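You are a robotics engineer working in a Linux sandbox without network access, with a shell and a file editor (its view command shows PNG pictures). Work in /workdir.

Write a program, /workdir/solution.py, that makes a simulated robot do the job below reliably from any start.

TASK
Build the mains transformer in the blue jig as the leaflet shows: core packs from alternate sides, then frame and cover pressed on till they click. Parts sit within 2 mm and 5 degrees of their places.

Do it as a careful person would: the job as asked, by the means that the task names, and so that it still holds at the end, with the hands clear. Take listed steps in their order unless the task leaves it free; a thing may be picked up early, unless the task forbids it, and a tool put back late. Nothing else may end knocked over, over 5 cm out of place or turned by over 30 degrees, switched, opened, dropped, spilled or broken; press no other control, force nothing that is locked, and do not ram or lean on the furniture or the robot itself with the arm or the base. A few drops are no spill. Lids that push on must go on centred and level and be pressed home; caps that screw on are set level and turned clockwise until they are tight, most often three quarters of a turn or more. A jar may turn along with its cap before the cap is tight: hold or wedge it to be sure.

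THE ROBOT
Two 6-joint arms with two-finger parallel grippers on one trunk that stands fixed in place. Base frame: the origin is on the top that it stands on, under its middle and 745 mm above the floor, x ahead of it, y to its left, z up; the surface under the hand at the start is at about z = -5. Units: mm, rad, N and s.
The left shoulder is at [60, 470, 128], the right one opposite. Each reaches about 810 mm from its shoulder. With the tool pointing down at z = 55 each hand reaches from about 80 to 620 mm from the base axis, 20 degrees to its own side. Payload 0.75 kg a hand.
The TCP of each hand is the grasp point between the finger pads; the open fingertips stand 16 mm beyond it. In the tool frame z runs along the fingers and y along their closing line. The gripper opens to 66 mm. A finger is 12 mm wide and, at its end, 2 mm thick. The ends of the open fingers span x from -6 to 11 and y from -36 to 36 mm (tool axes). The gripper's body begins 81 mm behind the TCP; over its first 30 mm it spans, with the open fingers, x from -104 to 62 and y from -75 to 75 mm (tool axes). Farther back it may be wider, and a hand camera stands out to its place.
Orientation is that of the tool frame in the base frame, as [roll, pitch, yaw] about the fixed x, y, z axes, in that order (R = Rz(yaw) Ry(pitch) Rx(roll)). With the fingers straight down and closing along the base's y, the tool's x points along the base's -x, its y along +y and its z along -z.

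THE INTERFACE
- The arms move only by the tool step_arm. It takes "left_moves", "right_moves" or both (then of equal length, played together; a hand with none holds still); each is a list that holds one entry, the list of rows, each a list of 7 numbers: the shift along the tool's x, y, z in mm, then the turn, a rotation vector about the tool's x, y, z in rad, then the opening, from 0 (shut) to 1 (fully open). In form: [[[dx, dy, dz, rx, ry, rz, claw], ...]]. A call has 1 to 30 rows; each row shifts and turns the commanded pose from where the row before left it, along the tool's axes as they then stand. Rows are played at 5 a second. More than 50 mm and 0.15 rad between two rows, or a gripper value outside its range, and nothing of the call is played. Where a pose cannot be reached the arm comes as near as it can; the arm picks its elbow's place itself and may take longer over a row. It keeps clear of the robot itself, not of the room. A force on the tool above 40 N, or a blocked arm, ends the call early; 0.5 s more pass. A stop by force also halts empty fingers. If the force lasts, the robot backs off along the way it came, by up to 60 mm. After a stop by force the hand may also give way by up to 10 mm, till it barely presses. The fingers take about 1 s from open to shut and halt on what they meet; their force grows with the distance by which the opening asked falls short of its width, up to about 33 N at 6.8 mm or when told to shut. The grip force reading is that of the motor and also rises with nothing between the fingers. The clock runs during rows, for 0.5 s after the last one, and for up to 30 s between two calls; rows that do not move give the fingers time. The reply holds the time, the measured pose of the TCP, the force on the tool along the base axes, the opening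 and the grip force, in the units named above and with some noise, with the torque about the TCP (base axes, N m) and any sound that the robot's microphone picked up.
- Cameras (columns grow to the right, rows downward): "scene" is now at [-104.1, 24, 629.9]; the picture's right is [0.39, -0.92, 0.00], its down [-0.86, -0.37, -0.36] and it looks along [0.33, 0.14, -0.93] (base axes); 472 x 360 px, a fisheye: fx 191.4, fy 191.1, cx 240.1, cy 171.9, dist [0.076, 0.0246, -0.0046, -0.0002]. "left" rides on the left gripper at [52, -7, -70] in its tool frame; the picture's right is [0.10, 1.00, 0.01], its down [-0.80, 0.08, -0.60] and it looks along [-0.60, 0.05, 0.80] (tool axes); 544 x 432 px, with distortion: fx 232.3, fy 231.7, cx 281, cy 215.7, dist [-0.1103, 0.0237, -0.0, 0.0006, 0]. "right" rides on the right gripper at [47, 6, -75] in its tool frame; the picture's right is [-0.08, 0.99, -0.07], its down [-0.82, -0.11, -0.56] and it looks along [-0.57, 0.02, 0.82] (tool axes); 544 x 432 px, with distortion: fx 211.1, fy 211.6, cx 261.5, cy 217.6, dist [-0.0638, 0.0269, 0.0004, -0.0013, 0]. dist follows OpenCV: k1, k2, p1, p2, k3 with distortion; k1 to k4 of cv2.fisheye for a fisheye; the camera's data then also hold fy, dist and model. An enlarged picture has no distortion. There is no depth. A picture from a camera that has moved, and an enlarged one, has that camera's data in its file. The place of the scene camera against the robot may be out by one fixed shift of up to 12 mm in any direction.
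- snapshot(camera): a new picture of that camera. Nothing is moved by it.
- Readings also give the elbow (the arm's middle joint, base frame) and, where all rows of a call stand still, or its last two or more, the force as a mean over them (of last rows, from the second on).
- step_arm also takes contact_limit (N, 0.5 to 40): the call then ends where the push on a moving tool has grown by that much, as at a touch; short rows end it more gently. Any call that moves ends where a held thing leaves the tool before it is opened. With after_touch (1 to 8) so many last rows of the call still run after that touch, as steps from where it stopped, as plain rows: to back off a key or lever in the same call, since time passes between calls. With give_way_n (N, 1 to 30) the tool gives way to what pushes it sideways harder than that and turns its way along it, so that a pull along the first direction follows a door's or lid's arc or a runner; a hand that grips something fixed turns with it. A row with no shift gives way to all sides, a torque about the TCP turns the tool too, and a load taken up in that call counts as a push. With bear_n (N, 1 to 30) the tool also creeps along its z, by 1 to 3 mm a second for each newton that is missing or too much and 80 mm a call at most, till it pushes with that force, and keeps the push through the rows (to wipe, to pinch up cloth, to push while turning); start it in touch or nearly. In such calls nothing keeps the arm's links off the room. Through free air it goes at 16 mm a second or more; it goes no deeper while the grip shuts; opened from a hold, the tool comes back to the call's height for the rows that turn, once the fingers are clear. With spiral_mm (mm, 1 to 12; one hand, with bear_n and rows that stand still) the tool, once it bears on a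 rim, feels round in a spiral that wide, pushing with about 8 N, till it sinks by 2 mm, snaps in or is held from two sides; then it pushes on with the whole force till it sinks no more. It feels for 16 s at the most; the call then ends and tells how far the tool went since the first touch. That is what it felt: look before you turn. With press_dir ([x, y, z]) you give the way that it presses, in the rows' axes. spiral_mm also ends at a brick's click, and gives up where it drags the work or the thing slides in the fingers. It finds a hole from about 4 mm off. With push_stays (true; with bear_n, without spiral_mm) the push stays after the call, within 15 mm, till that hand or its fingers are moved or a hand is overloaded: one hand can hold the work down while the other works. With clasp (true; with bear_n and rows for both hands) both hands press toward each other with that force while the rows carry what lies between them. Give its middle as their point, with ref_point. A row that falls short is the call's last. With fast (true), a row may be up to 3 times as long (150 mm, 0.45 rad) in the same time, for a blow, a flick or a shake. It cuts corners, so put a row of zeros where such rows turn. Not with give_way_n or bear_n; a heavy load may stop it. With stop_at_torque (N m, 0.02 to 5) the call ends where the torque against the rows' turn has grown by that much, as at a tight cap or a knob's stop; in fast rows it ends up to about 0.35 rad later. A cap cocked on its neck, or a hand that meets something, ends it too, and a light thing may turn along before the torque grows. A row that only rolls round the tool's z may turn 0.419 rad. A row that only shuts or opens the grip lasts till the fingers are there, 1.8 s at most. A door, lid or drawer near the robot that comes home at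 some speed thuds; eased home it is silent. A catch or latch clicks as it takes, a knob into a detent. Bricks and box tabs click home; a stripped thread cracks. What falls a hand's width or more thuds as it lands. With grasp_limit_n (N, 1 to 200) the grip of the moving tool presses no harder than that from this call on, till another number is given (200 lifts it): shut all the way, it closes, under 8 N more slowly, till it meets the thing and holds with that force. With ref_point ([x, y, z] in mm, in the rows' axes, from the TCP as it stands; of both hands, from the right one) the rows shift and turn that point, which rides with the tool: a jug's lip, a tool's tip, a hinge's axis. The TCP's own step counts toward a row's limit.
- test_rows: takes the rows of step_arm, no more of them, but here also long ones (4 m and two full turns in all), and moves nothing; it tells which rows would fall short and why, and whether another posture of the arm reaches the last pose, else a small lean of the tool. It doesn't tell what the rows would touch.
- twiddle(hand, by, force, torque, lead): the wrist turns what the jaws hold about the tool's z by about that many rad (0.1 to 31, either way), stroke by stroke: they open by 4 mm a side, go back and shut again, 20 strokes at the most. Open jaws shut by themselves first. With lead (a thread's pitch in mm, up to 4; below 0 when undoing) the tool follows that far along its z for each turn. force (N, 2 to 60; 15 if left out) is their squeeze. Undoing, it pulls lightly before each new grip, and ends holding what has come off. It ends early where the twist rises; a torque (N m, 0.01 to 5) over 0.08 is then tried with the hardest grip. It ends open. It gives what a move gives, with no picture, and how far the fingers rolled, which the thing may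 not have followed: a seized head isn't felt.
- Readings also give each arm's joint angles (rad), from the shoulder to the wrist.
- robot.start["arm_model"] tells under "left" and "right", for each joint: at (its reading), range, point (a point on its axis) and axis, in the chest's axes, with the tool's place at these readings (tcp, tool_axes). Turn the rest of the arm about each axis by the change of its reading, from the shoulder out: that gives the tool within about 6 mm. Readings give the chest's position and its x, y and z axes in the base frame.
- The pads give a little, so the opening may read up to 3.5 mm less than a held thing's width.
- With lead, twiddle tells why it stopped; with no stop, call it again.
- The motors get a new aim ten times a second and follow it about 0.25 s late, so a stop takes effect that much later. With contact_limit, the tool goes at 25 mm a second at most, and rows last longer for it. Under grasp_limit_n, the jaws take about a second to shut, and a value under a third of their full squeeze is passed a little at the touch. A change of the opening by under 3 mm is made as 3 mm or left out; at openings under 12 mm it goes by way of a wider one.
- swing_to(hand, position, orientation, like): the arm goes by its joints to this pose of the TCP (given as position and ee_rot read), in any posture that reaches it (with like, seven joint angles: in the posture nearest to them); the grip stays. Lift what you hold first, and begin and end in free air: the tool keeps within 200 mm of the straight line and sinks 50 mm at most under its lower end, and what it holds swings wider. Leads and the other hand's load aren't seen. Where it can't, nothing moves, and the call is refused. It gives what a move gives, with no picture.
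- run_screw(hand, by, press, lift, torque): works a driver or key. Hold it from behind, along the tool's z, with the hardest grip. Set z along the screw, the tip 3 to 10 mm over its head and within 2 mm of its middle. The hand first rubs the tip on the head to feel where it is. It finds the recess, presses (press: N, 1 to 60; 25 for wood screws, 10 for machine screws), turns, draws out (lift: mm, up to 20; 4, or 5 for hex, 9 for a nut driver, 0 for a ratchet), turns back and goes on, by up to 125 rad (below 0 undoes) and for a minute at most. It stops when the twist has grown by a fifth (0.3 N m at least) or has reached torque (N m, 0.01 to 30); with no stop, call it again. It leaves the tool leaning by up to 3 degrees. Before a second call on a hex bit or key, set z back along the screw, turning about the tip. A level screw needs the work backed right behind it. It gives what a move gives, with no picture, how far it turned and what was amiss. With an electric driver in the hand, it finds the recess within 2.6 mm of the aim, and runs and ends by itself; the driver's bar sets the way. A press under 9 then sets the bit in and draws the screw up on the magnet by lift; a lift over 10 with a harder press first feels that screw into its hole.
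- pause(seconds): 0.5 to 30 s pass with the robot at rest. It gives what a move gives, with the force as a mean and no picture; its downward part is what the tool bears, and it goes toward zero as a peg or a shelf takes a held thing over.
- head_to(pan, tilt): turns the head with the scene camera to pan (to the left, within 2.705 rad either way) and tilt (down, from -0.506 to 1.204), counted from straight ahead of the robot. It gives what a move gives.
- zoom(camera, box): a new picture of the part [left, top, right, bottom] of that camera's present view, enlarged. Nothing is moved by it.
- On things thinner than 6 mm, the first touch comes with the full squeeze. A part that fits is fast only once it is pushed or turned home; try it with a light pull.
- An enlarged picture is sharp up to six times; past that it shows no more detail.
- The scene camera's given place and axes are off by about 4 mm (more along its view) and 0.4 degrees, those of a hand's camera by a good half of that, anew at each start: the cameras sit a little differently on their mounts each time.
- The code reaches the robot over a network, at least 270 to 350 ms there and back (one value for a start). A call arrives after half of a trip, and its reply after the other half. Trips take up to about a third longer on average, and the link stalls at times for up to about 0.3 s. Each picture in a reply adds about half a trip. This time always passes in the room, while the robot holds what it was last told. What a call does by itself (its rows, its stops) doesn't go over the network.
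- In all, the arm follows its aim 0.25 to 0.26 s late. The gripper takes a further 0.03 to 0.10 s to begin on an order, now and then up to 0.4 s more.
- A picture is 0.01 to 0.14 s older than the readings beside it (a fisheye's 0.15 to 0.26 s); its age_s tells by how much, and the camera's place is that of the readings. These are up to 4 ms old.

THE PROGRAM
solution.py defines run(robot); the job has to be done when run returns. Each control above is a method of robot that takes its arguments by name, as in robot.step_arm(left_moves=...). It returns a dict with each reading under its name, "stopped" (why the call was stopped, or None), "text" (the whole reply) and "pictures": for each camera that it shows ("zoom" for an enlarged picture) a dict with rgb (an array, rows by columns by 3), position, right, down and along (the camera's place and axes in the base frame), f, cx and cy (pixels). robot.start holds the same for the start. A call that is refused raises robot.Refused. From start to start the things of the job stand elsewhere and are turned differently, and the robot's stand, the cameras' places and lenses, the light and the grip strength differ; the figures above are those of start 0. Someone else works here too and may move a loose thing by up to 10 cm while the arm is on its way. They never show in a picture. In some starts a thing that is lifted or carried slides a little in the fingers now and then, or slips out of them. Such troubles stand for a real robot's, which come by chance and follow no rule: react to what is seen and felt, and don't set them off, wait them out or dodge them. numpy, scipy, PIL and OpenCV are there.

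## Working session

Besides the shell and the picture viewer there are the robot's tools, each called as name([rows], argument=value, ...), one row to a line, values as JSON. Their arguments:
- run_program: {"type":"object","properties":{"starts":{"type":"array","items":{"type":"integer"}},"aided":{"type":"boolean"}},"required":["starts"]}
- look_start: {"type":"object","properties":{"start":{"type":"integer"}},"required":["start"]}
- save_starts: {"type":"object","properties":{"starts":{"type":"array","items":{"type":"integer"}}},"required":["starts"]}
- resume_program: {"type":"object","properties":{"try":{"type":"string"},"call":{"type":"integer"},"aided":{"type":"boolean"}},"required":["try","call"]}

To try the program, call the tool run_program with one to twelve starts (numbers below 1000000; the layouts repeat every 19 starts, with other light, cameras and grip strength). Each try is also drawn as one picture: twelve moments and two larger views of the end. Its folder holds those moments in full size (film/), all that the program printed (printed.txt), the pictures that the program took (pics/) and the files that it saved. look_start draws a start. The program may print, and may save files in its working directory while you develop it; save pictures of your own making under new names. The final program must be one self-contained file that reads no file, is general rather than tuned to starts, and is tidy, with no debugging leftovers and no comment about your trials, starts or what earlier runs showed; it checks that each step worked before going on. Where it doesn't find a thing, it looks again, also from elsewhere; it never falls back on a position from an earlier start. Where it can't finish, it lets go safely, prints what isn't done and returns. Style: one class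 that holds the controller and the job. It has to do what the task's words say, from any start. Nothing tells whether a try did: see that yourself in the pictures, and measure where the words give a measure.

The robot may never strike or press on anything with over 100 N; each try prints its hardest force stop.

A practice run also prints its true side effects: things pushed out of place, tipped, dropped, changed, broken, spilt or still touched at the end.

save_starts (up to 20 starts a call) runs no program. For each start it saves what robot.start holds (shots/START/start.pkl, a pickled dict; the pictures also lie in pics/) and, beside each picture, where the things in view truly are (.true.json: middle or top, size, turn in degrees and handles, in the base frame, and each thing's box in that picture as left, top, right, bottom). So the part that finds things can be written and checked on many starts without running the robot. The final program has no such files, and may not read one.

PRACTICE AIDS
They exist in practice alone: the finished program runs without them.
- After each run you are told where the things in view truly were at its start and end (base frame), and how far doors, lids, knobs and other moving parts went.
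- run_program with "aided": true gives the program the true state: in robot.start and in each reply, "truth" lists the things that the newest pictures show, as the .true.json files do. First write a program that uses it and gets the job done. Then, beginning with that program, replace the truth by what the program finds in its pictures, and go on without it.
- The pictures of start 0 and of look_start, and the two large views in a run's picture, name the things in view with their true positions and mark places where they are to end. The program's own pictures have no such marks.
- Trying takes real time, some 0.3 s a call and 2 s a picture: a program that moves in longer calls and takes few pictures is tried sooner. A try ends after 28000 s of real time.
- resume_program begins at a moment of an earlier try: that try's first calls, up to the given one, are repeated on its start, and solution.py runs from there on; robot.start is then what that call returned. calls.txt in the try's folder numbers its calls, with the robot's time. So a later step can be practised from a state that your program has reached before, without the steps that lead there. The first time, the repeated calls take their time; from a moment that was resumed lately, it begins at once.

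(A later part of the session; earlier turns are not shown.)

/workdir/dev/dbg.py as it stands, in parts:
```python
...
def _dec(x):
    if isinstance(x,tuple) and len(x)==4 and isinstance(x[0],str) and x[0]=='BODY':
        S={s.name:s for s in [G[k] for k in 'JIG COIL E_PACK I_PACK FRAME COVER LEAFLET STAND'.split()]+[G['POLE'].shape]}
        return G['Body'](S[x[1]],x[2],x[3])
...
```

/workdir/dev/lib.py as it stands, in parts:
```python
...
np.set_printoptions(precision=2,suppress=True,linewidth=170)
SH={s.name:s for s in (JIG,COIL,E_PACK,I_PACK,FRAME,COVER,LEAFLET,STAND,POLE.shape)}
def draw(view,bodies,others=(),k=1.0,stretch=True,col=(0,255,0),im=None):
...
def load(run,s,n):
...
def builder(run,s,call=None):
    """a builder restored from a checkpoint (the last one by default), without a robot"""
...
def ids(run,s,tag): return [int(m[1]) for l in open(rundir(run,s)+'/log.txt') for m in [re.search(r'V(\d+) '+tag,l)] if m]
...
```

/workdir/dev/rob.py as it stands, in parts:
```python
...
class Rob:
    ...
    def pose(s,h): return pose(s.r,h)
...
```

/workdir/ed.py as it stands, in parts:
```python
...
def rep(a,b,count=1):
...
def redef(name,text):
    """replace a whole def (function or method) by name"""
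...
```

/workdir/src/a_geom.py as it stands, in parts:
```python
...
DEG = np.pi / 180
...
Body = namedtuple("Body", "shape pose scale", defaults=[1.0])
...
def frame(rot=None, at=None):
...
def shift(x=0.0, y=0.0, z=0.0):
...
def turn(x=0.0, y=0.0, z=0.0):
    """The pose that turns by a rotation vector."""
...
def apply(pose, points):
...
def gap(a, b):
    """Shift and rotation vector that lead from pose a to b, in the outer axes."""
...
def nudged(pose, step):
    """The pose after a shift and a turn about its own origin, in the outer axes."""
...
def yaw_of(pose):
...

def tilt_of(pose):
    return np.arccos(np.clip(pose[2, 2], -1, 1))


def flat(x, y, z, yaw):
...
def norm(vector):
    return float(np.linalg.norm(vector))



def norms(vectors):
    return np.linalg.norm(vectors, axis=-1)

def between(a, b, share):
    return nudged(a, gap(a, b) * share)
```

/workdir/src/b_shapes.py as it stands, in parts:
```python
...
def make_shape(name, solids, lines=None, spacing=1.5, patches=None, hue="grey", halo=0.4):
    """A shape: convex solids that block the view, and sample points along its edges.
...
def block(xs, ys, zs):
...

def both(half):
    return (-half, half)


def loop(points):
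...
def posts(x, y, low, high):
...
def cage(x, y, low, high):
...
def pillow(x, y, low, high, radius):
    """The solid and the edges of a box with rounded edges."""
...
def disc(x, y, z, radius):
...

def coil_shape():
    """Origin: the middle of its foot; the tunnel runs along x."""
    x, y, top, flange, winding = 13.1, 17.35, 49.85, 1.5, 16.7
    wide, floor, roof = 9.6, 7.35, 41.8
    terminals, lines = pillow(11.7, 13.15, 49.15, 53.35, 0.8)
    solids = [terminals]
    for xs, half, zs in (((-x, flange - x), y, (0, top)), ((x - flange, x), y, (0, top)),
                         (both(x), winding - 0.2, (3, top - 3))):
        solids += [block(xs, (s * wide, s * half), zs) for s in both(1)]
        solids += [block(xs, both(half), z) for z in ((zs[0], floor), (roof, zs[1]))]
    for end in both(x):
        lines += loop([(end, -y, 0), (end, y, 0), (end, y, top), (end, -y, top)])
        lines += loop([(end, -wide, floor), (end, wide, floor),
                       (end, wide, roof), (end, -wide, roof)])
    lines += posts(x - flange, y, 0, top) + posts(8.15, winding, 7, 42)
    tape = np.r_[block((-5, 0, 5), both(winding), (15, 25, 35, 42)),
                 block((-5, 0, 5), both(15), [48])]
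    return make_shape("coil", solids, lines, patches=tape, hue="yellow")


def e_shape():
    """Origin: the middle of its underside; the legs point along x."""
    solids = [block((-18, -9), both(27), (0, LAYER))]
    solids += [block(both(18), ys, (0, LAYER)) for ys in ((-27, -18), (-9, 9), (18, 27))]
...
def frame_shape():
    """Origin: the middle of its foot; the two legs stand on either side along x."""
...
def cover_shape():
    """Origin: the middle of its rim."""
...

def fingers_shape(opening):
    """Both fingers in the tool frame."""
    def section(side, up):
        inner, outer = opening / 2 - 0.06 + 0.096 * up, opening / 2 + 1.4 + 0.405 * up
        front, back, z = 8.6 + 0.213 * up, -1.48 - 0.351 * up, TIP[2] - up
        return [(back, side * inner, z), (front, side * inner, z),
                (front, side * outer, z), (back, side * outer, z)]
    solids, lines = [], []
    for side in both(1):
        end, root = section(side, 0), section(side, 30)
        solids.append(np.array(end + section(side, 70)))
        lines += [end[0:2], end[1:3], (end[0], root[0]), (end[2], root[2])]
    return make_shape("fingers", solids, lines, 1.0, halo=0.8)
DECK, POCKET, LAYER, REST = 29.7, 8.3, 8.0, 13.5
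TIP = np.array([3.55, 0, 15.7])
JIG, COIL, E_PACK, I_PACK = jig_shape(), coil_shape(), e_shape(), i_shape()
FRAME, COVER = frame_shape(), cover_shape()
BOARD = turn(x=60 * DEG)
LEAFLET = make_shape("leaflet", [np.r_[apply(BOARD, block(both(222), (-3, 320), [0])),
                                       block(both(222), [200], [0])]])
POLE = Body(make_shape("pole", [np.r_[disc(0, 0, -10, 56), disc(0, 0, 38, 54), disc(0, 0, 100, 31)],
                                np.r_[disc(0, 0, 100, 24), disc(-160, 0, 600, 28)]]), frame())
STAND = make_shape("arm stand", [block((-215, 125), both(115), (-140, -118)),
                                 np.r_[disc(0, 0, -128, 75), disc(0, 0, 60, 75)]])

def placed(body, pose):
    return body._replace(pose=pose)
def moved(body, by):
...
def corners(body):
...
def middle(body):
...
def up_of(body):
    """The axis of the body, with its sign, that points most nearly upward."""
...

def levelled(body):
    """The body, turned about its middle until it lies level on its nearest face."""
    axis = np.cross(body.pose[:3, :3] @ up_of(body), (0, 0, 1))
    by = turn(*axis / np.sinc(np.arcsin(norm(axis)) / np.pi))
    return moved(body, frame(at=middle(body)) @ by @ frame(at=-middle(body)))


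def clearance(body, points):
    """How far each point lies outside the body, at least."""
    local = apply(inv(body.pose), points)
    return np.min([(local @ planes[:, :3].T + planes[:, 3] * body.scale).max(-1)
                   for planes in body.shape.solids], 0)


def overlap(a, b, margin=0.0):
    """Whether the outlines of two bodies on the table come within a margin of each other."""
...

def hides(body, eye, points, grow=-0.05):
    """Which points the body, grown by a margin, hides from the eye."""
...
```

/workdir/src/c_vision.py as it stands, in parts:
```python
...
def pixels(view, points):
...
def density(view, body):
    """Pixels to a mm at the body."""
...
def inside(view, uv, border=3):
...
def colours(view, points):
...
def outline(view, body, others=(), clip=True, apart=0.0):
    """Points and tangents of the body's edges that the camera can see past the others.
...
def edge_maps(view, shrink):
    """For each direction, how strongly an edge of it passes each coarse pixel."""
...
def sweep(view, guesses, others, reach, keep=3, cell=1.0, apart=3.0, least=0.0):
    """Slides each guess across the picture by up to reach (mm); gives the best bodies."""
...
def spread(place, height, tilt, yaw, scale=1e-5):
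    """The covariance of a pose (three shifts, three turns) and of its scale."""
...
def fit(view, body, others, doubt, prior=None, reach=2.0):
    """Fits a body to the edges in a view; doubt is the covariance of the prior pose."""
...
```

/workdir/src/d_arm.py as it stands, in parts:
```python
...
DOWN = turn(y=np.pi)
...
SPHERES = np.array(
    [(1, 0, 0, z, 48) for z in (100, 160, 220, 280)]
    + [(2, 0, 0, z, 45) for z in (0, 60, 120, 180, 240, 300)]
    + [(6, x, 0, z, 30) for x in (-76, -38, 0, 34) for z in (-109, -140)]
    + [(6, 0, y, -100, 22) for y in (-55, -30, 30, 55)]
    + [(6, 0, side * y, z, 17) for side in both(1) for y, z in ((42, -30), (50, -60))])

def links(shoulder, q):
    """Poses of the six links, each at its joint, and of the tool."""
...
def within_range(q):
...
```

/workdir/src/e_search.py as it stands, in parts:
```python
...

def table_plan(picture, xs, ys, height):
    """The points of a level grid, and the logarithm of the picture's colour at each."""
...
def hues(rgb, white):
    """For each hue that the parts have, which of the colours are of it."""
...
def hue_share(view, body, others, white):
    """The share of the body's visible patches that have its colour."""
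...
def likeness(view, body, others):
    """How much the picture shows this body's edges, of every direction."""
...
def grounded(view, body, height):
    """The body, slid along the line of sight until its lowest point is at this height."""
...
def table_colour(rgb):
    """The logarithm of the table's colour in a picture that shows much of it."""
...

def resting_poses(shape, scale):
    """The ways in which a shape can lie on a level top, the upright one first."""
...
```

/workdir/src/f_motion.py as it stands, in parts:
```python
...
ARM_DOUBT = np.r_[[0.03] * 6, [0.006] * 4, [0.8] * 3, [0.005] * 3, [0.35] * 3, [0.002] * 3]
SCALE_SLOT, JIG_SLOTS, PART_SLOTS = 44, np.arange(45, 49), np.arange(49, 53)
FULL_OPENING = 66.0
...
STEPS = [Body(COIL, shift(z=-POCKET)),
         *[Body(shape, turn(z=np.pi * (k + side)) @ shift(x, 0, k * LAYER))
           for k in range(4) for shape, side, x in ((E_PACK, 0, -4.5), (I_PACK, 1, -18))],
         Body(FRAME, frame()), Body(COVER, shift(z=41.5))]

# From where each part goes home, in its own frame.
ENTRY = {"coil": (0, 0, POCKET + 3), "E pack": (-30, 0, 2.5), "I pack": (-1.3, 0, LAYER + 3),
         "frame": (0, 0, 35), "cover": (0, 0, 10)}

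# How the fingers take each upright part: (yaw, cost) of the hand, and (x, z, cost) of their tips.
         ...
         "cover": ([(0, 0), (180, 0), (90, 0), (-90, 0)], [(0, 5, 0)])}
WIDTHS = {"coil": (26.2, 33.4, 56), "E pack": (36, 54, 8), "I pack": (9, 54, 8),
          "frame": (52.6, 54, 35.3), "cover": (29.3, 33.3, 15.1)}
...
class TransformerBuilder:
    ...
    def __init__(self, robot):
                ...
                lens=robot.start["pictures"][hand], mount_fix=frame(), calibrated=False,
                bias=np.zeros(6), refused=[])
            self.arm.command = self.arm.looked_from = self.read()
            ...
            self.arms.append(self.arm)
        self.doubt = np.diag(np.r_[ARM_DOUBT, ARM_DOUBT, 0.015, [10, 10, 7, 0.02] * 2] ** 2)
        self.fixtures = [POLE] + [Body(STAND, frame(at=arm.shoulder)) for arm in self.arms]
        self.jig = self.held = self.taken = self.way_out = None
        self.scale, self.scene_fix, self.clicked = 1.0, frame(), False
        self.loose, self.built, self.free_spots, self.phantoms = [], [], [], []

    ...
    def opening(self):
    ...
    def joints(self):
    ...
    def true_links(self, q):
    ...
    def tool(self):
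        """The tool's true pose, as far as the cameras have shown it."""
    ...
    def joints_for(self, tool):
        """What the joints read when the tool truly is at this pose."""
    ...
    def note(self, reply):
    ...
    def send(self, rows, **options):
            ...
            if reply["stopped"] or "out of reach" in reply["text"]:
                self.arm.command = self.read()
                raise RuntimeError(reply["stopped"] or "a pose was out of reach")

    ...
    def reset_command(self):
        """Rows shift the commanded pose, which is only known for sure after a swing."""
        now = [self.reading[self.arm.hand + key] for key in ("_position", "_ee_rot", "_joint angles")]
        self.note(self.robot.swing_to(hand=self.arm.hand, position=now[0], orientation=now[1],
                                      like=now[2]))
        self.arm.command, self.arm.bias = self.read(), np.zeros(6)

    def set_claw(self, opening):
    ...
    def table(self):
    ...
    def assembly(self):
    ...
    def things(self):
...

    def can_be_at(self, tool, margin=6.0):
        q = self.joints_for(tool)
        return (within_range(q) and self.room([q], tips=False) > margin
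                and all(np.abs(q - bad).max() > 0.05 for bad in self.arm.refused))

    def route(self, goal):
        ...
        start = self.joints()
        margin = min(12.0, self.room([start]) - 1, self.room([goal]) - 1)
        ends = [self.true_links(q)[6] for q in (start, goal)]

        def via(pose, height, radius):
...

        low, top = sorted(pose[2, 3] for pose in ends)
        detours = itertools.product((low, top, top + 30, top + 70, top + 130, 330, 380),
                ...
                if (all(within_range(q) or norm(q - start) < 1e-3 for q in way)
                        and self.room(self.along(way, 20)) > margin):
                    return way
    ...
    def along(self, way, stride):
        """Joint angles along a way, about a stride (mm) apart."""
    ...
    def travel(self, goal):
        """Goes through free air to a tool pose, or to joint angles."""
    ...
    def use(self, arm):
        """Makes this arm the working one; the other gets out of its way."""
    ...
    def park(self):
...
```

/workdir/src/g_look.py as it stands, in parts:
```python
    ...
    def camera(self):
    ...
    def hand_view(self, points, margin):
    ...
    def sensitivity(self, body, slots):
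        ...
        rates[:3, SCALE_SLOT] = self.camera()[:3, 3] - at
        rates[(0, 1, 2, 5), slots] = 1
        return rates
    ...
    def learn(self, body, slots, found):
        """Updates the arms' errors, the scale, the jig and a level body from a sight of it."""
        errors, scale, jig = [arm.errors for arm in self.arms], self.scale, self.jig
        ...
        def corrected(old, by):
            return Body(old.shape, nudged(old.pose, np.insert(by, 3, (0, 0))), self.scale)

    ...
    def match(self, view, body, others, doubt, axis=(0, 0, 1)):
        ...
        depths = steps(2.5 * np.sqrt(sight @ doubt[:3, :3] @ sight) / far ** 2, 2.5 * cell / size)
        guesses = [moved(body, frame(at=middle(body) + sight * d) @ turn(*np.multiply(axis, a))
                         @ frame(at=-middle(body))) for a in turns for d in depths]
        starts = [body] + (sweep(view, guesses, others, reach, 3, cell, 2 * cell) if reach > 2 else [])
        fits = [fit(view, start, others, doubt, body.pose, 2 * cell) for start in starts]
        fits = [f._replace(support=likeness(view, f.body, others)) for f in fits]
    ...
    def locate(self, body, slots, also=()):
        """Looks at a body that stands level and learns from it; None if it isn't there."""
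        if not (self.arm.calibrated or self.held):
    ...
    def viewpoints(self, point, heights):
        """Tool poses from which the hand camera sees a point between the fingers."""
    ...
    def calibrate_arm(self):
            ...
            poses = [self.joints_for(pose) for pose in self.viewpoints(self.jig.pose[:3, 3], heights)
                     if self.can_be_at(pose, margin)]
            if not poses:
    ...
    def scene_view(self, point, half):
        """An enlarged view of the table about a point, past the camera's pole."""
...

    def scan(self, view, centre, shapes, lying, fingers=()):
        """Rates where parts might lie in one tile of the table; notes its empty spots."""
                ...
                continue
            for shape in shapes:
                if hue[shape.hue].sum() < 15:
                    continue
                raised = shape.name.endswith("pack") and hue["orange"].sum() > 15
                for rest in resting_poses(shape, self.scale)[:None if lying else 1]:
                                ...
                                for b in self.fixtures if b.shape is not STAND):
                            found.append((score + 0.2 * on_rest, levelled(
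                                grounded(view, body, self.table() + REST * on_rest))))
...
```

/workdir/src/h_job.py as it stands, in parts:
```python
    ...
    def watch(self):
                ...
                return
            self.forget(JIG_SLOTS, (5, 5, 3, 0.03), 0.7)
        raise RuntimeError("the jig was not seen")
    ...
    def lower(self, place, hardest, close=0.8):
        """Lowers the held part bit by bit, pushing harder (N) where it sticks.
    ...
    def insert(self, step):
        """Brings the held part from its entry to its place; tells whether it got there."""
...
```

View /workdir/pics/m.png

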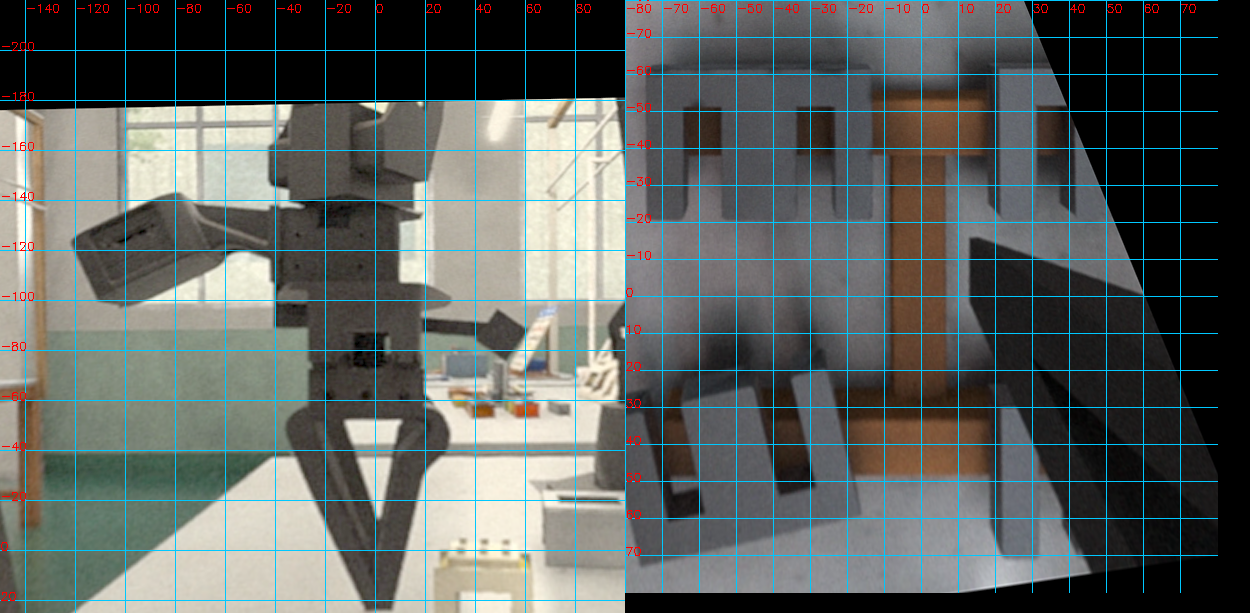

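```bash
cd /workdir && rm -rf old/src3 && cp -r src old/src3 && cat > /tmp/e.py <<'EOF'
import sys; sys.path.insert(0,'/workdir')
from ed import *
# ---- geometry
rep('''def tilt_of(pose):
    return np.arccos(np.clip(pose[2, 2], -1, 1))
''','''def tilt_of(pose, axis=(0, 0, 1)):
    """How far an axis of the pose leans from the vertical."""
    return np.arccos(np.clip(pose[2, :3] @ axis, -1, 1))


def lean_of(tool):
    return tilt_of(tool, (0, 0, -1))
''')
rep('''(vector))



def norms''','''(vector))


def norms''')
rep('''def between(a, b, share):
    return nudged(a, gap(a, b) * share)''','''def between(a, b, share):
    return nudged(a, gap(a, b) * share)


def cheapest(plans):
    """The plans that can be carried out, the best first."""
    return sorted((plan for plan in plans if plan.cost < np.inf), key=lambda plan: plan.cost)''')
# ---- shapes
redef('coil_shape','''
def coil_shape():
    """Origin: the middle of its foot; the tunnel runs along x."""
    x, y, top, flange, winding = 13.1, 17.35, 49.85, 1.5, 16.7
    wide, floor, roof = 9.6, 7.35, 41.8
    terminals, lines = pillow(11.6, 13, 48.8, 53.1, 0.8)
    solids = [terminals]
    for xs, half in (((-x, flange - x), y), ((x - flange, x), y)):
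        solids += [block(xs, (s * wide, s * half), (0, top)) for s in both(1)]
        solids += [block(xs, both(half), zs) for zs in ((0, floor), (roof, top))]
    solids += [block(both(x), (s * wide, s * (winding - 0.2)), (floor, roof)) for s in both(1)]
    solids += [block(both(x), both(13), zs) for zs in ((2, floor), (roof, top - 2))]
    for end in both(x):
        lines += loop([(end, -y, 0), (end, y, 0), (end, y, top), (end, -y, top)])
        lines += loop([(end, -wide, floor), (end, wide, floor),
                       (end, wide, roof), (end, -wide, roof)])
    lines += posts(x - flange, y, 0, top) + posts(8.15, winding, 7, 42)
    lines += [(tip, tip * (1 - flange / x, 1, 1)) for tip in block(both(x), both(y), (0, top))] * 2
    lines += [((-10, 11 * s, 6), (10, 11 * s, 6), (0, 4 * s, -4)) for s in both(1)]
    tape = np.r_[block((-5, 0, 5), both(winding), (15, 25, 35, 42)),
                 block((-5, 0, 5), both(15), [48])]
    return make_shape("coil", solids, lines, patches=tape, hue="yellow")
'''.replace('for xs, half in (((-x, flange - x), y), ((x - flange, x), y)):','for xs in ((-x, flange - x), (x - flange, x)):').replace('s * half','s * y').replace('both(half)','both(y)'))
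rep('''def fingers_shape(opening):
    """Both fingers in the tool frame."""
    def section(side, up):
        inner, outer = opening / 2 - 0.06 + 0.096 * up, opening / 2 + 1.4 + 0.405 * up
        front, back, z = 8.6 + 0.213 * up, -1.48 - 0.351 * up, TIP[2] - up
        return [(back, side * inner, z), (front, side * inner, z),
                (front, side * outer, z), (back, side * outer, z)]
    solids, lines = [], []
    for side in both(1):
        end, root = section(side, 0), section(side, 30)
        solids.append(np.array(end + section(side, 70)))
''','''def rest_shape(name, y):
    """Two wooden bars, joined by a flat one, on which packs lie."""
    solids, lines = [], []
    for x, size in ((-43.6, (7.2, y, 0, REST)), (43.6, (7.2, y, 0, REST)), (0, (38, 8, 0, 5))):
        solids.append(block(both(size[0]), both(size[1]), size[2:]) + (x, 0, 0))
        lines += list(np.add(cage(*size), (x, 0, 0)))
    return make_shape(name, solids, lines, 3.0, hue="orange", halo=0.0, patches=np.r_[
        block(both(43.6), np.linspace(5 - y, y - 5, 7), [REST]), block((-20, 0, 20), [0], [5])])


def finger_section(opening, side, up):
    """The corners of a finger, some way up from its end: two inner ones, two outer ones."""
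    inner, outer = opening / 2 - 0.06 + 0.096 * up, opening / 2 + 1.4 + 0.405 * up
    front, back, z = 8.6 + 0.213 * up, -1.48 - 0.351 * up, TIP[2] - up
    return [(back, side * inner, z), (front, side * inner, z),
            (front, side * outer, z), (back, side * outer, z)]


def finger_backs(opening, ups=(0, 7, 15, 28, 42, 56)):
    """Points on the outer faces of both fingers, in the tool frame."""
    ends = np.array([finger_section(opening, side, up)[2:] for side in both(1) for up in ups])
    return np.r_[ends[:, 0], ends[:, 1], ends.mean(1)]


def fingers_shape(opening):
    """Both fingers in the tool frame."""
    solids, lines = [], []
    for side in both(1):
        end, root, base = (finger_section(opening, side, up) for up in (0, 30, 70))
        solids.append(np.array(end + base))
''')
rep('''FRAME, COVER = frame_shape(), cover_shape()
''','''FRAME, COVER = frame_shape(), cover_shape()
RESTS = [rest_shape("long rest", 72.5), rest_shape("short rest", 47.5)]
''')
rep('''POLE = Body(make_shape("pole", [np.r_[disc(0, 0, -10, 56), disc(0, 0, 38, 54), disc(0, 0, 100, 31)],
                                np.r_[disc(0, 0, 100, 24), disc(-160, 0, 600, 28)]]), frame())''',
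'''POLE = Body(make_shape("pole", [np.r_[disc(0, 0, -10, 55), disc(0, 0, 38, 52), disc(0, 0, 52, 40)],
                                np.r_[disc(0, 0, 40, 35), disc(0, 0, 100, 29)],
                                np.r_[disc(0, 0, 100, 22), disc(-160, 0, 600, 28)]]), frame())''')
rep('''def hides(body, eye''','''def collides(a, b):
    """Whether two bodies cannot both be where they are."""
    points = np.r_[apply(a.pose, a.shape.points * a.scale), [middle(a)]]
    return (clearance(b, points).min() < -2.5
            or (a.shape is b.shape and norm(middle(a) - middle(b)) < 7))


def hides(body, eye''')
# ---- arm
rep('''    + [(6, x, 0, z, 30) for x in (-76, -38, 0, 34) for z in (-109, -140)]
    + [(6, 0, y, -100, 22) for y in (-55, -30, 30, 55)]
    + [(6, 0, side * y, z, 17) for side in both(1) for y, z in ((42, -30), (50, -60))])''',
'''    + [(6, -88, 0, -118, 29), (6, -55, 0, -125, 20), (6, 52, 0, -78, 17), (6, 30, 0, -92, 17)]
    + [(6, -5, 0, z, 38) for z in (-120, -160)]
    + [(6, 0, y, -95, 22) for y in (-53, -28, 0, 28, 53)]
    + [(6, x, y, -65, 14) for x in both(11) for y in both(46)])''')
# ---- search
redef('search','''
def search(view, guesses, reach, others, white, rocking=False):
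    """Looks for a body in one of these poses, shifted by up to reach; gives (likeness, body).

    A rocking body may lean otherwise than guessed, and lie higher or lower.
    """
    height = corners(guesses[0])[:, 2].min()
    rocks = block(*[(-0.12, 0, 0.12) if rocking else [0]] * 2, np.arange(-2, 3) * 2.5 * DEG)
    doubt = spread(10, 8 if rocking else 2, 0.1 if rocking else 0.005, 0.1,
                   0.03 if is_rest(guesses[0].shape) else 1e-5)
    for rough in sweep(view, guesses, others, reach, 5 if rocking else 2, 1.7, 8, 0.18):
        nearby = [grounded(view, rocked(rough, rock), height + more)
                  for rock in rocks for more in ((-3, 5, 13) if rocking else [0])]
        for guess in sweep(view, nearby, others, 5, 1, 0.8):
            seen = fit(view, guess, others, doubt, reach=max(1.5, 2 / density(view, guess))).body
            shown = len(outline(view, seen, others)[0]) / (
                len(outline(view, seen, clip=False)[0]) + 1)
            colour = 0.3 + 0.7 * hue_share(view, seen, others, white)
            yield (likeness(view, seen, others) * colour * min(1, 0.3 + shown),
                   seen if rocking else grounded(view, levelled(seen), height))
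''')
redef('spun','''
def rocked(body, angles):
    """The body, turned about its middle by a rotation vector."""
    return moved(body, frame(at=middle(body)) @ turn(*angles) @ frame(at=-middle(body)))
''')
redef('levelled','''
def levelled(body):
    """The body, turned about its middle until it lies level on its nearest face."""
    axis = np.cross(body.pose[:3, :3] @ up_of(body), (0, 0, 1))
    return rocked(body, axis / np.sinc(np.arcsin(norm(axis)) / np.pi))


def leans(body):
    return tilt_of(body.pose, up_of(body)) > 0.07


def set_on(body, spot):
    """The body, shifted until it lies on a spot."""
    return moved(body, frame(at=spot - np.r_[middle(body)[:2], corners(body)[:, 2].min()]))
''')
rep('''def placed(body, pose):''','''def is_pack(shape):
    return shape.name.endswith("pack")


def is_rest(shape):
    return shape.name.endswith("rest")


def placed(body, pose):''')
redef('resting_poses','''
def attitudes(shape, disorder):
    """The ways in which a shape may be turned.

    By rising disorder: upright, level on any face that looks different, leaning on something.
    """
    faces = FACES[:4 if disorder > UPRIGHT and not (is_pack(shape) or is_rest(shape)) else 1]
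    tilts = [frame()]
    if disorder == LEANING and shape is I_PACK:
        tilts += [turn(x=angle) for angle in (0.25, 0.5, 0.75, 1.0)]
    elif disorder == LEANING:
        tilts += [turn(angle * np.cos(way), angle * np.sin(way))
                  for angle in (0.3, 0.55, 0.8)[:3 if shape is E_PACK else 2]
                  for way in np.arange(0, 360, 45) * DEG]
    poses = [tilt @ face for tilt in tilts for face in faces]
    return [turn(z=yaw * DEG) @ pose for pose in poses for yaw in np.arange(
        0, 180 if shape is not E_PACK and abs(pose[2, 2]) > 0.99 else 360, 7.5)]
''')
rep('''def table_plan(picture''','''UPRIGHT, LYING, LEANING = range(3)
FACES = [frame(), turn(x=np.pi / 2), turn(y=np.pi / 2), turn(x=np.pi),
         turn(x=-np.pi / 2), turn(y=-np.pi / 2)]


def table_plan(picture''')
rep('''        guesses = [moved(body, frame(at=middle(body) + sight * d) @ turn(*np.multiply(axis, a))
                         @ frame(at=-middle(body))) for a in turns for d in depths]
        starts = [body] + (sweep(view, guesses, others, reach, 3, cell, 2 * cell) if reach > 2 else [])
''','''        guesses = [moved(rocked(body, np.multiply(axis, angle)), frame(at=sight * share))
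                   for angle in turns for share in depths]
        starts = [body]
        if reach > 2:
            starts += sweep(view, guesses, others, reach, 3, cell, 2 * cell)
''')
# ---- filter with six slots a body
rep('44, np.arange(45, 49), np.arange(49, 53)','44, np.arange(45, 51), np.arange(51, 57)')
rep('''        self.doubt = np.diag(np.r_[ARM_DOUBT, ARM_DOUBT, 0.015, [10, 10, 7, 0.02] * 2] ** 2)''',
'''        self.doubt = np.diag(np.r_[ARM_DOUBT, ARM_DOUBT, 0.015, [10, 10, 7, 0, 0, 0.02] * 2] ** 2)''')
rep('rates[(0, 1, 2, 5), slots] = 1','rates[:, slots] = np.eye(6)')
rep('nudged(old.pose, np.insert(by, 3, (0, 0)))','nudged(old.pose, by)')
rep('(5, 5, 3, 0.03), 0.7','(5, 5, 3, 0, 0, 0.03), 0.7')
rep("the jig and a level body from","the jig and a body from"); rep("Looks at a body that stands level and learns","Looks at a body and learns")
# ---- room
redef('room','''
    def room(self, path, working=False):
        """The room that the arm has at each of these joint angles.

        The fingertips of a working hand don't count.  The robot keeps its arm off the
        pole by the readings, so these count there, too.
        """
        ends = finger_backs(58, (15, 28, 42, 56)) if working else finger_backs(self.opening())
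        if self.held and not working:
            box = np.linspace(self.held.shape.low, self.held.shape.high, 4) * self.scale
            ends = np.r_[ends, apply(self.held.pose, block(*box.T))]
        spheres = np.r_[SPHERES, np.c_[np.full(len(ends), 6), ends, np.zeros(len(ends))]]
        poses = np.array([(self.true_links(q), links(self.arm.shoulder, q)) for q in path])
        on = poses[:, :, spheres[:, 0].astype(int)].swapaxes(0, 1)
        true, read = np.einsum("kpsij,sj->kpsi", on[..., :3, :3], spheres[:, 1:4]) + on[..., :3, 3]
        least = np.minimum(true[..., 2] - self.table(), clearance(POLE, read))
        for body in self.fixtures:
            own = (spheres[:, 0] == 1) * (body.shape is STAND)
            least = np.minimum(least, clearance(body, true) + 1000 * own)
        for body in self.things():
            least = np.minimum(least, clearance(body, true) + 1000 * working * (spheres[:, 4] == 0))
        return (least - spheres[:, 4]).min(1)
''')
rep('''    def can_be_at(self, tool, margin=6.0):
        q = self.joints_for(tool)
        return (within_range(q) and self.room([q], tips=False) > margin
                and all(np.abs(q - bad).max() > 0.05 for bad in self.arm.refused))''',
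'''    def room_at(self, tool):
        """The room that the arm has for work at a tool pose; none if it can't be there."""
        q = self.joints_for(tool)
        if within_range(q) and all(np.abs(q - bad).max() > 0.05 for bad in self.arm.refused):
            return self.room([q], working=True)[0]
        return 0.0''')
rep('''        margin = min(12.0, self.room([start]) - 1, self.room([goal]) - 1)
        ends = [self.true_links(q)[6] for q in (start, goal)]
''','''        ends, rooms = [self.true_links(q)[6] for q in (start, goal)], self.room([start, goal])
''')
rep('''        low, top = sorted(pose[2, 3] for pose in ends)''','''        def free(path):
            places = np.array([self.true_links(q)[6, :3, 3] for q in path])
            needed = [room - 1.5 + 0.08 * norms(places - end[:3, 3])
                      for room, end in zip(rooms, ends)]
            return (self.room(path) > np.minimum(np.minimum(*needed), 15)).all()

        low, top = sorted(pose[2, 3] for pose in ends)''')
rep('''                        and self.room(self.along(way, 20)) > margin):''','''                        and free(self.along(way, 15))):''')
rep('if self.can_be_at(pose, margin)]','if self.room_at(pose) > margin]')
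EOF
python /tmp/e.py && sed -i 's/SH={s.name:s for s in (JIG,/SH={s.name:s for s in (*RESTS,JIG,/' dev/lib.py && sed -i "s/+\[G\['POLE'\].shape\]}/+[G['POLE'].shape]+G['RESTS']}/" dev/dbg.py && cat > /tmp/a.py <<'EOF'
import sys; sys.path.insert(0,'/workdir/dev')
from lib import *
b=builder(29,1); b.arm=b.arms[1]; b.arm.errors*=0; b.loose=[]; b.built=[]; b.jig=moved(b.jig,shift(900,0,-50))
for yaw,L in ((0,(17,23,27)),(45,(14,18,25)),(90,(11,15,21)),(135,(14,19,26))):
    print(yaw,[round(b.room([b.joints_for(flat(130-3*(r-2),0,z,yaw*DEG)@DOWN)])[0],1) for z,r in zip((20,50,90),L)],b.opening())
t=time.time(); [b.room_at(flat(200,0,50,0)@DOWN) for _ in range(100)]; print((time.time()-t)*10,'ms')
EOF
python /tmp/a.py
```

```text
0 [np.float64(-13.3), np.float64(-15.5), np.float64(-15.2)] 66.0
45 [np.float64(4.7), np.float64(3.4), np.float64(2.3)] 66.0
90 [np.float64(-0.4), np.float64(3.9), np.float64(0.4)] 66.0
135 [np.float64(5.9), np.float64(4.2), np.float64(2.3)] 66.0
0.711977481842041 ms
```

```bash
cd /workdir && cat > /tmp/e.py <<'EOF'
import sys; sys.path.insert(0,'/workdir')
from ed import *
s=open('src/g_look.py').read(); s=s[:s.index('    def scan(')]
s+='''    # ---- finding the parts

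    def busy_spots(self, view, centre, white, fingers):
        """The spots of a tile that show something, their hues and what hides them."""
        for spot in centre + block(*[np.arange(-105, 106, 70)] * 2, [0]):
            points, others = spot + block(*[np.arange(-36, 37, 2)] * 2, [15]), []
            for body in (*self.fixtures, *fingers):
                hidden = hides(body, view.pose[:3, 3], points, 8)
                points, others = points[~hidden], others + [body] * bool(hidden.any())
            uv = pixels(view, points)
            uv = (uv[inside(view, uv)] / 2).astype(int)
            if len(uv) < 100:
                continue
            hue = hues(colours(view, points), white)
            if (edge_maps(view, 2)[:, uv[:, 1], uv[:, 0]].max(0) > 0.5).sum() >= 25:
                yield spot, hue, others + [body for body in (self.jig, *self.assembly())
                                           if clearance(body, spot) < 80]
            elif len(uv) > 1300 and hue["grey"].mean() > 0.97 and all(
                    norm(spot - known) > 50 for known in self.free_spots):
                self.free_spots.append(spot)

    def levels(self, shape, spot, disorder):
        """The heights above the table at which a part may lie near a spot."""
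        if disorder == LEANING:
            return [0] + [DECK - 3] * bool(clearance(self.jig, spot) < 40)
        return [0] + [REST] * any(is_pack(shape) and is_rest(body.shape)
                                  and clearance(body, spot) < 50 for body in self.loose)

    def scan(self, view, centre, shapes, disorder, fingers=()):
        """Rates where parts might lie in one tile of the table."""
        white, found = table_colour(view.picture["rgb"]), []
        for spot, hue, others in self.busy_spots(view, centre, white, fingers):
            for shape in (shape for shape in shapes if hue[shape.hue].sum() > 15):
                scale = 1.0 if is_rest(shape) else self.scale
                for level in self.levels(shape, spot, disorder):
                    guesses = [set_on(Body(shape, pose, scale), spot + (0, 0, level))
                               for pose in attitudes(shape, disorder)]
                    found += search(view, guesses, 42, others, white, disorder == LEANING)
        DBG.view('scan', view, [b for s, b in found if s > 0.5], fingers, max([s for s, b in found], default=0), doubt=centre)  # dbg
        return found

    def missing(self):
        """The shapes of the things that still matter and whose places are not known."""
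        shapes = RESTS + [step.shape for step in STEPS[len(self.built):]]
        for part in self.loose:
            del shapes[[shape.name for shape in shapes].index(part.shape.name)]
        return {shape.name: shape for shape in shapes}

    def can_lie(self, body):
        """Whether a body has room where it is and something to lie on."""
        parts = [part for part in self.loose if not is_rest(part.shape)]
        if not is_rest(body.shape) and any(
                overlap(body, part, -5) and middle(body)[2] < corners(part)[:, 2].max()
                and middle(part)[2] < corners(body)[:, 2].max() + 20 for part in parts):
            return False
        if any(collides(body, other) for other in self.things() + self.fixtures):
            return False
        sunk = moved(body, shift(z=-8))
        return corners(sunk)[:, 2].min() < self.table() or any(
            collides(sunk, other) for other in self.things())

    def adopt(self, found, least):
        """Takes the best of what a scan has found for the missing things."""
        for score, body in sorted(found, key=lambda item: (item[1].shape is I_PACK, -item[0])):
            body = body if leans(body) else levelled(body)
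            refuted = sum(b.shape is body.shape and overlap(body, b, -5) for b in self.phantoms)
            if (score > least + 0.1 * refuted and body.shape.name in self.missing()
                    and self.can_lie(body)):
                self.loose.append(body)
                DBG.say('found', body.shape.name, score, middle(body), yaw_of(body.pose) / DEG, body.pose[2, :3])  # dbg

    def tiles(self):
        return sorted(block((-170, 110, 390), (-420, -140, 140, 420), [self.table()]),
                      key=lambda centre: np.arctan2(centre[1], centre[0] + 30))

    def survey(self, centres, shapes, disorder, least=0.5):
        """Looks tiles of the table over with the scene camera."""
        self.park()
        self.adopt([item for centre in centres for item in self.scan(
            self.scene_view(centre, 180), centre, shapes, disorder)], least)

    def scout(self, centre, shapes, disorder, least=0.65):
        """Looks one tile of the table over with a hand camera, each time from another side."""
        centre = np.array([*centre[:2], self.table()])
        for arm in sorted(self.arms, key=lambda arm: norm(arm.shoulder - centre)):
            self.use(arm)
            poses = [self.joints_for(pose) for pose in self.viewpoints(centre, (150,))
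                     if self.room_at(pose) > 20]
            if poses:
                break
        else:
            return
        self.scouted.append(min(poses, key=lambda q: norm(q - self.joints()) + 5 * sum(
            np.exp(-norm((q - before) * (5, 5, 5, 1, 1, 0.5))) for before in self.scouted)))
        self.set_claw(FULL_OPENING)
        self.travel(self.scouted[-1])
        view = self.hand_view(centre + block(both(110), both(110), [0]), 10)
        fingers = [Body(fingers_shape(self.opening()), self.tool())]
        self.adopt(self.scan(view, centre, shapes, disorder, fingers), least)

    def look_for(self, shape, last_seen, disorder=UPRIGHT):
        """Looks for a part around where it was last seen, and everywhere if there is no other."""
        near = np.array([*last_seen[:2], self.table()])
        close = [(self.scout, near, disorder, 0.75), (self.survey, [near], UPRIGHT, 0.8),
                 (self.scout, near, LEANING, 0.65), (self.scout, near, LEANING, 0.6)]
        grid = sorted(block(range(-200, 601, 160), range(-560, 561, 160), [self.table()]),
                      key=lambda centre: norm(centre - near))
        wide = [(self.survey, self.tiles(), LYING, 0.65)]
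        wide += [(self.scout, centre, LEANING, 0.65) for centre in grid]
        for k, (look, where, how, least) in enumerate(close + wide):
            if shape.name not in self.missing() or (k >= len(close) and self.parts(shape)):
                return
            look(where, [shape], how, least)

    def parts(self, shape):
        """The loose parts of a shape, with their numbers."""
        return [item for item in enumerate(self.loose) if item[1].shape is shape]

    def find_parts(self):
        self.survey(self.tiles(), [COIL, FRAME, COVER, *RESTS], UPRIGHT, 0.4)
        for rest, pack in zip(RESTS, (E_PACK, I_PACK)):
            for _, body in self.parts(rest) * 2:
                if pack.name in self.missing():
                    self.scout(middle(body), [E_PACK, I_PACK], UPRIGHT)
'''
open('src/g_look.py','w').write(s)
rep('self.loose, self.built, self.free_spots, self.phantoms = [], [], [], []','self.loose, self.built, self.free_spots, self.phantoms, self.scouted = [], [], [], [], []')
EOF
python /tmp/e.py; cat > /tmp/a.py <<'EOF'
import sys; sys.path.insert(0,'/workdir/dev')
from lib import *
for s in (0,1,5,6):
    b=builder(29,s,0); b.loose=[]; b.free_spots=[]; F=[]; t=time.time()
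    for n,c in zip(ids(29,s,'scan'),b.tiles()):
        d=load(29,s,n); F+=b.scan(d.view,c,[COIL,FRAME,COVER,*RESTS],UPRIGHT)
    b.adopt(F,.4); print(s,time.time()-t,len(b.free_spots))
    for S in [COIL,FRAME,COVER,*RESTS]: print('  ',S.name,[(round(float(sc),2),*middle(x)[:2].astype(int).tolist()) for sc,x in sorted(F,key=lambda f:-f[0]) if x.shape is S][:5],[(middle(x).round(),round(yaw_of(x.pose)/DEG),round(x.scale,2)) for x in b.loose if x.shape is S])
EOF
python /tmp/a.py
```

```text
0 7.349064111709595 29
   coil [(0.71, 340, 239), (0.16, 339, 237)] [(array([340., 239.,  22.]), 157, np.float64(0.99))]
   frame [(0.92, 125, -187), (0.92, 125, -187), (0.91, 125, -187), (0.62, -131, -124), (0.62, -131, -124)] [(array([ 125., -188.,   13.]), 32, np.float64(0.99))]
   cover [(0.94, 241, 413), (0.87, 243, 407), (0.87, 243, 407), (0.57, 243, 404), (0.56, 243, 404)] [(array([242., 413.,   3.]), 56, np.float64(0.99))]
   long rest [(0.42, 252, 119), (0.27, 261, 104), (0.27, 243, 133), (0.26, 243, 132), (0.22, -86, -156)] []
   short rest [(0.7, 250, 113), (0.7, 250, 113), (0.68, 252, 119), (0.67, 252, 119), (0.36, -78, -152)] [(array([250., 114.,   2.]), 33, np.float64(1.03))]
1 9.444656610488892 24
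   coil [(0.71, 261, 98), (0.68, 262, 101), (0.67, 262, 101), (0.52, 263, 95), (0.07, 499, -435)] [(array([262.,  99.,  28.]), 99, np.float64(1.06))]
   frame [(0.92, 168, 303), (0.92, 168, 303), (0.92, 168, 303), (0.92, 168, 303), (0.48, 16, 299)] [(array([168., 304.,  19.]), 99, np.float64(1.06))]
   cover [(0.98, 226, -4), (0.9, 228, 0), (0.67, 226, 0), (0.52, 231, 0), (0.42, 79, -184)] [(array([226.,  -5.,   8.]), 139, np.float64(1.06))]
   long rest [(0.43, 112, -195), (0.31, 48, 263), (0.24, 118, -180), (0.22, 46, 283), (0.19, 5, 306)] [(array([ 112., -195.,    7.]), 146, np.float64(1.04))]
   short rest [(0.56, 112, -195), (0.33, 48, 263), (0.27, 46, 283), (0.27, 121, -181), (0.18, 5, 307)] [(array([ 112., -195.,    7.]), 146, np.float64(1.04))]
5 8.258298635482788 33
   coil [(0.61, 455, 336), (0.61, 455, 336), (0.61, 455, 336), (0.61, 455, 336)] [(array([455., 336.,  17.]), 2, np.float64(1.0))]
   frame [(0.89, 224, -80), (0.89, 224, -80), (0.5, 231, -73), (0.47, 45, -233), (0.46, 71, -301)] [(array([225., -80.,   9.]), 41, np.float64(1.0))]
   cover [(0.98, 115, 130), (0.98, 115, 130), (0.74, 117, 127), (0.74, 117, 127), (0.7, 117, 127)] [(array([116., 130.,  -2.]), 76, np.float64(1.0))]
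   long rest [(0.35, 101, -266), (0.35, 103, -267), (0.21, 137, -296), (0.21, 108, -286), (0.19, 90, -272)] []
   short rest [(0.44, 224, 222), (0.44, 224, 222), (0.28, 104, -267), (0.25, 108, -307), (0.25, 111, -284)] [(array([225., 223.,  -2.]), 85, np.float64(0.99))]
6 10.321190118789673 20
   coil [(0.6, 126, 198), (0.6, 126, 198), (0.16, 99, 187)] [(array([126., 198.,  27.]), 125, np.float64(1.07))]
   frame [(0.95, -45, 146), (0.95, -45, 146), (0.53, 334, 403), (0.53, 334, 403), (0.53, 334, 403)] [(array([-46., 147.,  17.]), 2, np.float64(1.07))]
   cover [(0.94, 289, -107), (0.58, 286, -109), (0.43, 119, -60), (0.34, 125, -45), (0.34, 125, -45)] [(array([ 290., -108.,    6.]), 65, np.float64(1.07))]
   long rest [(0.45, 122, -24), (0.44, 122, -24), (0.32, 106, -18), (0.31, 106, -18), (0.29, 354, 357)] [(array([123., -24.,   5.]), 70, np.float64(0.99))]
   short rest [(0.64, 123, -24), (0.64, 123, -24), (0.44, 354, 357), (0.44, 354, 357), (0.37, 342, 369)] [(array([123., -24.,   5.]), 70, np.float64(0.99))]
```

```bash
cd /workdir && cat > /tmp/e.py <<'EOF'
import sys; sys.path.insert(0,'/workdir')
from ed import *
rep('sweep(view, guesses, others, reach, 5 if rocking else 2, 1.7, 8, 0.18)','sweep(view, guesses, (), reach, 6 if rocking else 3, 1.7, 8, 0.18)')
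redef('levels','')
rep('''                yield spot, hue, others + [body for body in (self.jig, *self.assembly())
                                           if clearance(body, spot) < 80]''','''                yield spot, hue, others + [b for b in self.things() if clearance(b, spot) < 80]''')
redef('scan','''
    def scan(self, view, centre, shapes, disorder, fingers=()):
        """Rates where parts might lie in one tile of the table."""
        white, found = table_colour(view.picture["rgb"]), []
        for spot, hue, others in self.busy_spots(view, centre, white, fingers):
            for shape in (shape for shape in shapes if hue[shape.hue].sum() > 15):
                if disorder == LEANING:
                    levels = [0, DECK - 3] if clearance(self.jig, spot) < 40 else [0]
                else:
                    levels = [0, REST] if is_pack(shape) and hue["orange"].sum() > 15 else [0]
                for level in levels:
                    guesses = [set_on(Body(shape, pose, 1.0 if is_rest(shape) else self.scale),
                                      spot + (0, 0, level)) for pose in attitudes(shape, disorder)]
                    found += search(view, guesses, 42, others, white, disorder == LEANING)
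        DBG.view('scan', view, [b for s, b in found if s > 0.5], fingers, max([s for s, b in found], default=0), doubt=centre)  # dbg
        return found
''')
rep('''        return corners(sunk)[:, 2].min() < self.table() or any(
            collides(sunk, other) for other in self.things())''','''        return corners(sunk)[:, 2].min() < self.table() + REST or any(
            collides(sunk, other) for other in self.things())''')
rep('''        self.adopt(self.scan(view, centre, shapes, disorder, fingers), least)
''','''        for shape in shapes:
            if shape.name in self.missing():
                self.adopt(self.scan(view, centre, [shape], disorder, fingers), least)
''')
redef('find_parts','''
    def find_parts(self):
        """The scene camera finds the parts; a hand camera makes sure of the packs."""
        self.survey(self.tiles(), [COIL, FRAME, COVER, E_PACK, I_PACK], UPRIGHT)
        for pack, rest in zip((E_PACK, I_PACK), RESTS):
            spots = np.array([middle(part) for _, part in self.parts(pack)])
            self.loose = [part for part in self.loose if part.shape is not pack]
            for _ in range(2):
                if len(spots) and {pack.name, rest.name} & set(self.missing()):
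                    centre = spots[norms(spots - spots[0]) < 140].mean(0)
                    self.scout(centre, [pack, rest], UPRIGHT, 0.6)
''')
# ---------------- tables
rep('''# From where each part goes home, in its own frame.
ENTRY = {"coil": (0, 0, POCKET + 3), "E pack": (-30, 0, 2.5), "I pack": (-1.3, 0, LAYER + 3),
         "frame": (0, 0, 35), "cover": (0, 0, 10)}
''','''# From where each part goes home, and how far from there it arrives, in its own frame.
ENTRY = {"coil": (0, 0, POCKET + 3), "E pack": (-30, 0, 2.5), "I pack": (-4.5, 0, 2.5),
         "frame": (0, 0, 35), "cover": (0, 0, 10)}
ARRIVAL = {"coil": (0, 0, 14), "E pack": (-10, 0, 14), "I pack": (-10, 0, 14),
           "frame": (0, 0, 30), "cover": (0, 0, 16)}

# Turns of a part about its middle after which it looks much the same.
LOOKALIKES = {"coil": shift(z=-3.2) @ turn(x=np.pi), "I pack": turn(y=np.pi / 2)}
''')
rep('"coil": (26.2, 33.4, 56)','"coil": (26.2, 33.4, 53.1)')
rep('bias=np.zeros(6), refused=[])','bias=np.zeros(6), refused=[], adrift=True)')
rep('''                self.arm.command = self.read()
                raise''','''                self.arm.command, self.arm.adrift = self.read(), True
                raise''')
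rep('''        now = [self.reading[self.arm.hand + key] for key in ("_position", "_ee_rot", "_joint angles")]
        self.note(self.robot.swing_to(hand=self.arm.hand, position=now[0], orientation=now[1],
                                      like=now[2]))
        self.arm.command, self.arm.bias = self.read(), np.zeros(6)''','''        hand = self.arm.hand
        self.note(self.robot.swing_to(
            hand=hand, position=self.reading[hand + "_position"],
            orientation=self.reading[hand + "_ee_rot"], like=self.reading[hand + "_joint angles"]))
        self.arm.command, self.arm.bias, self.arm.adrift = self.read(), np.zeros(6), False''')
rep('self.jig = self.held = self.taken = self.way_out = None','self.jig = self.held = self.grip = self.way_out = self.lost = None')
EOF
python /tmp/e.py; grep -n "swing_to" -A3 runs/029_start0/calls.txt | cut -c1-220 | head -8
```

```text
2:2 2.3 s swing_to
3-3 9.1 s step_arm
4:4 10.1 s swing_to
5-5 11.7 s head_to
6-6 12.0 s snapshot
7-7 12.8 s zoom
```

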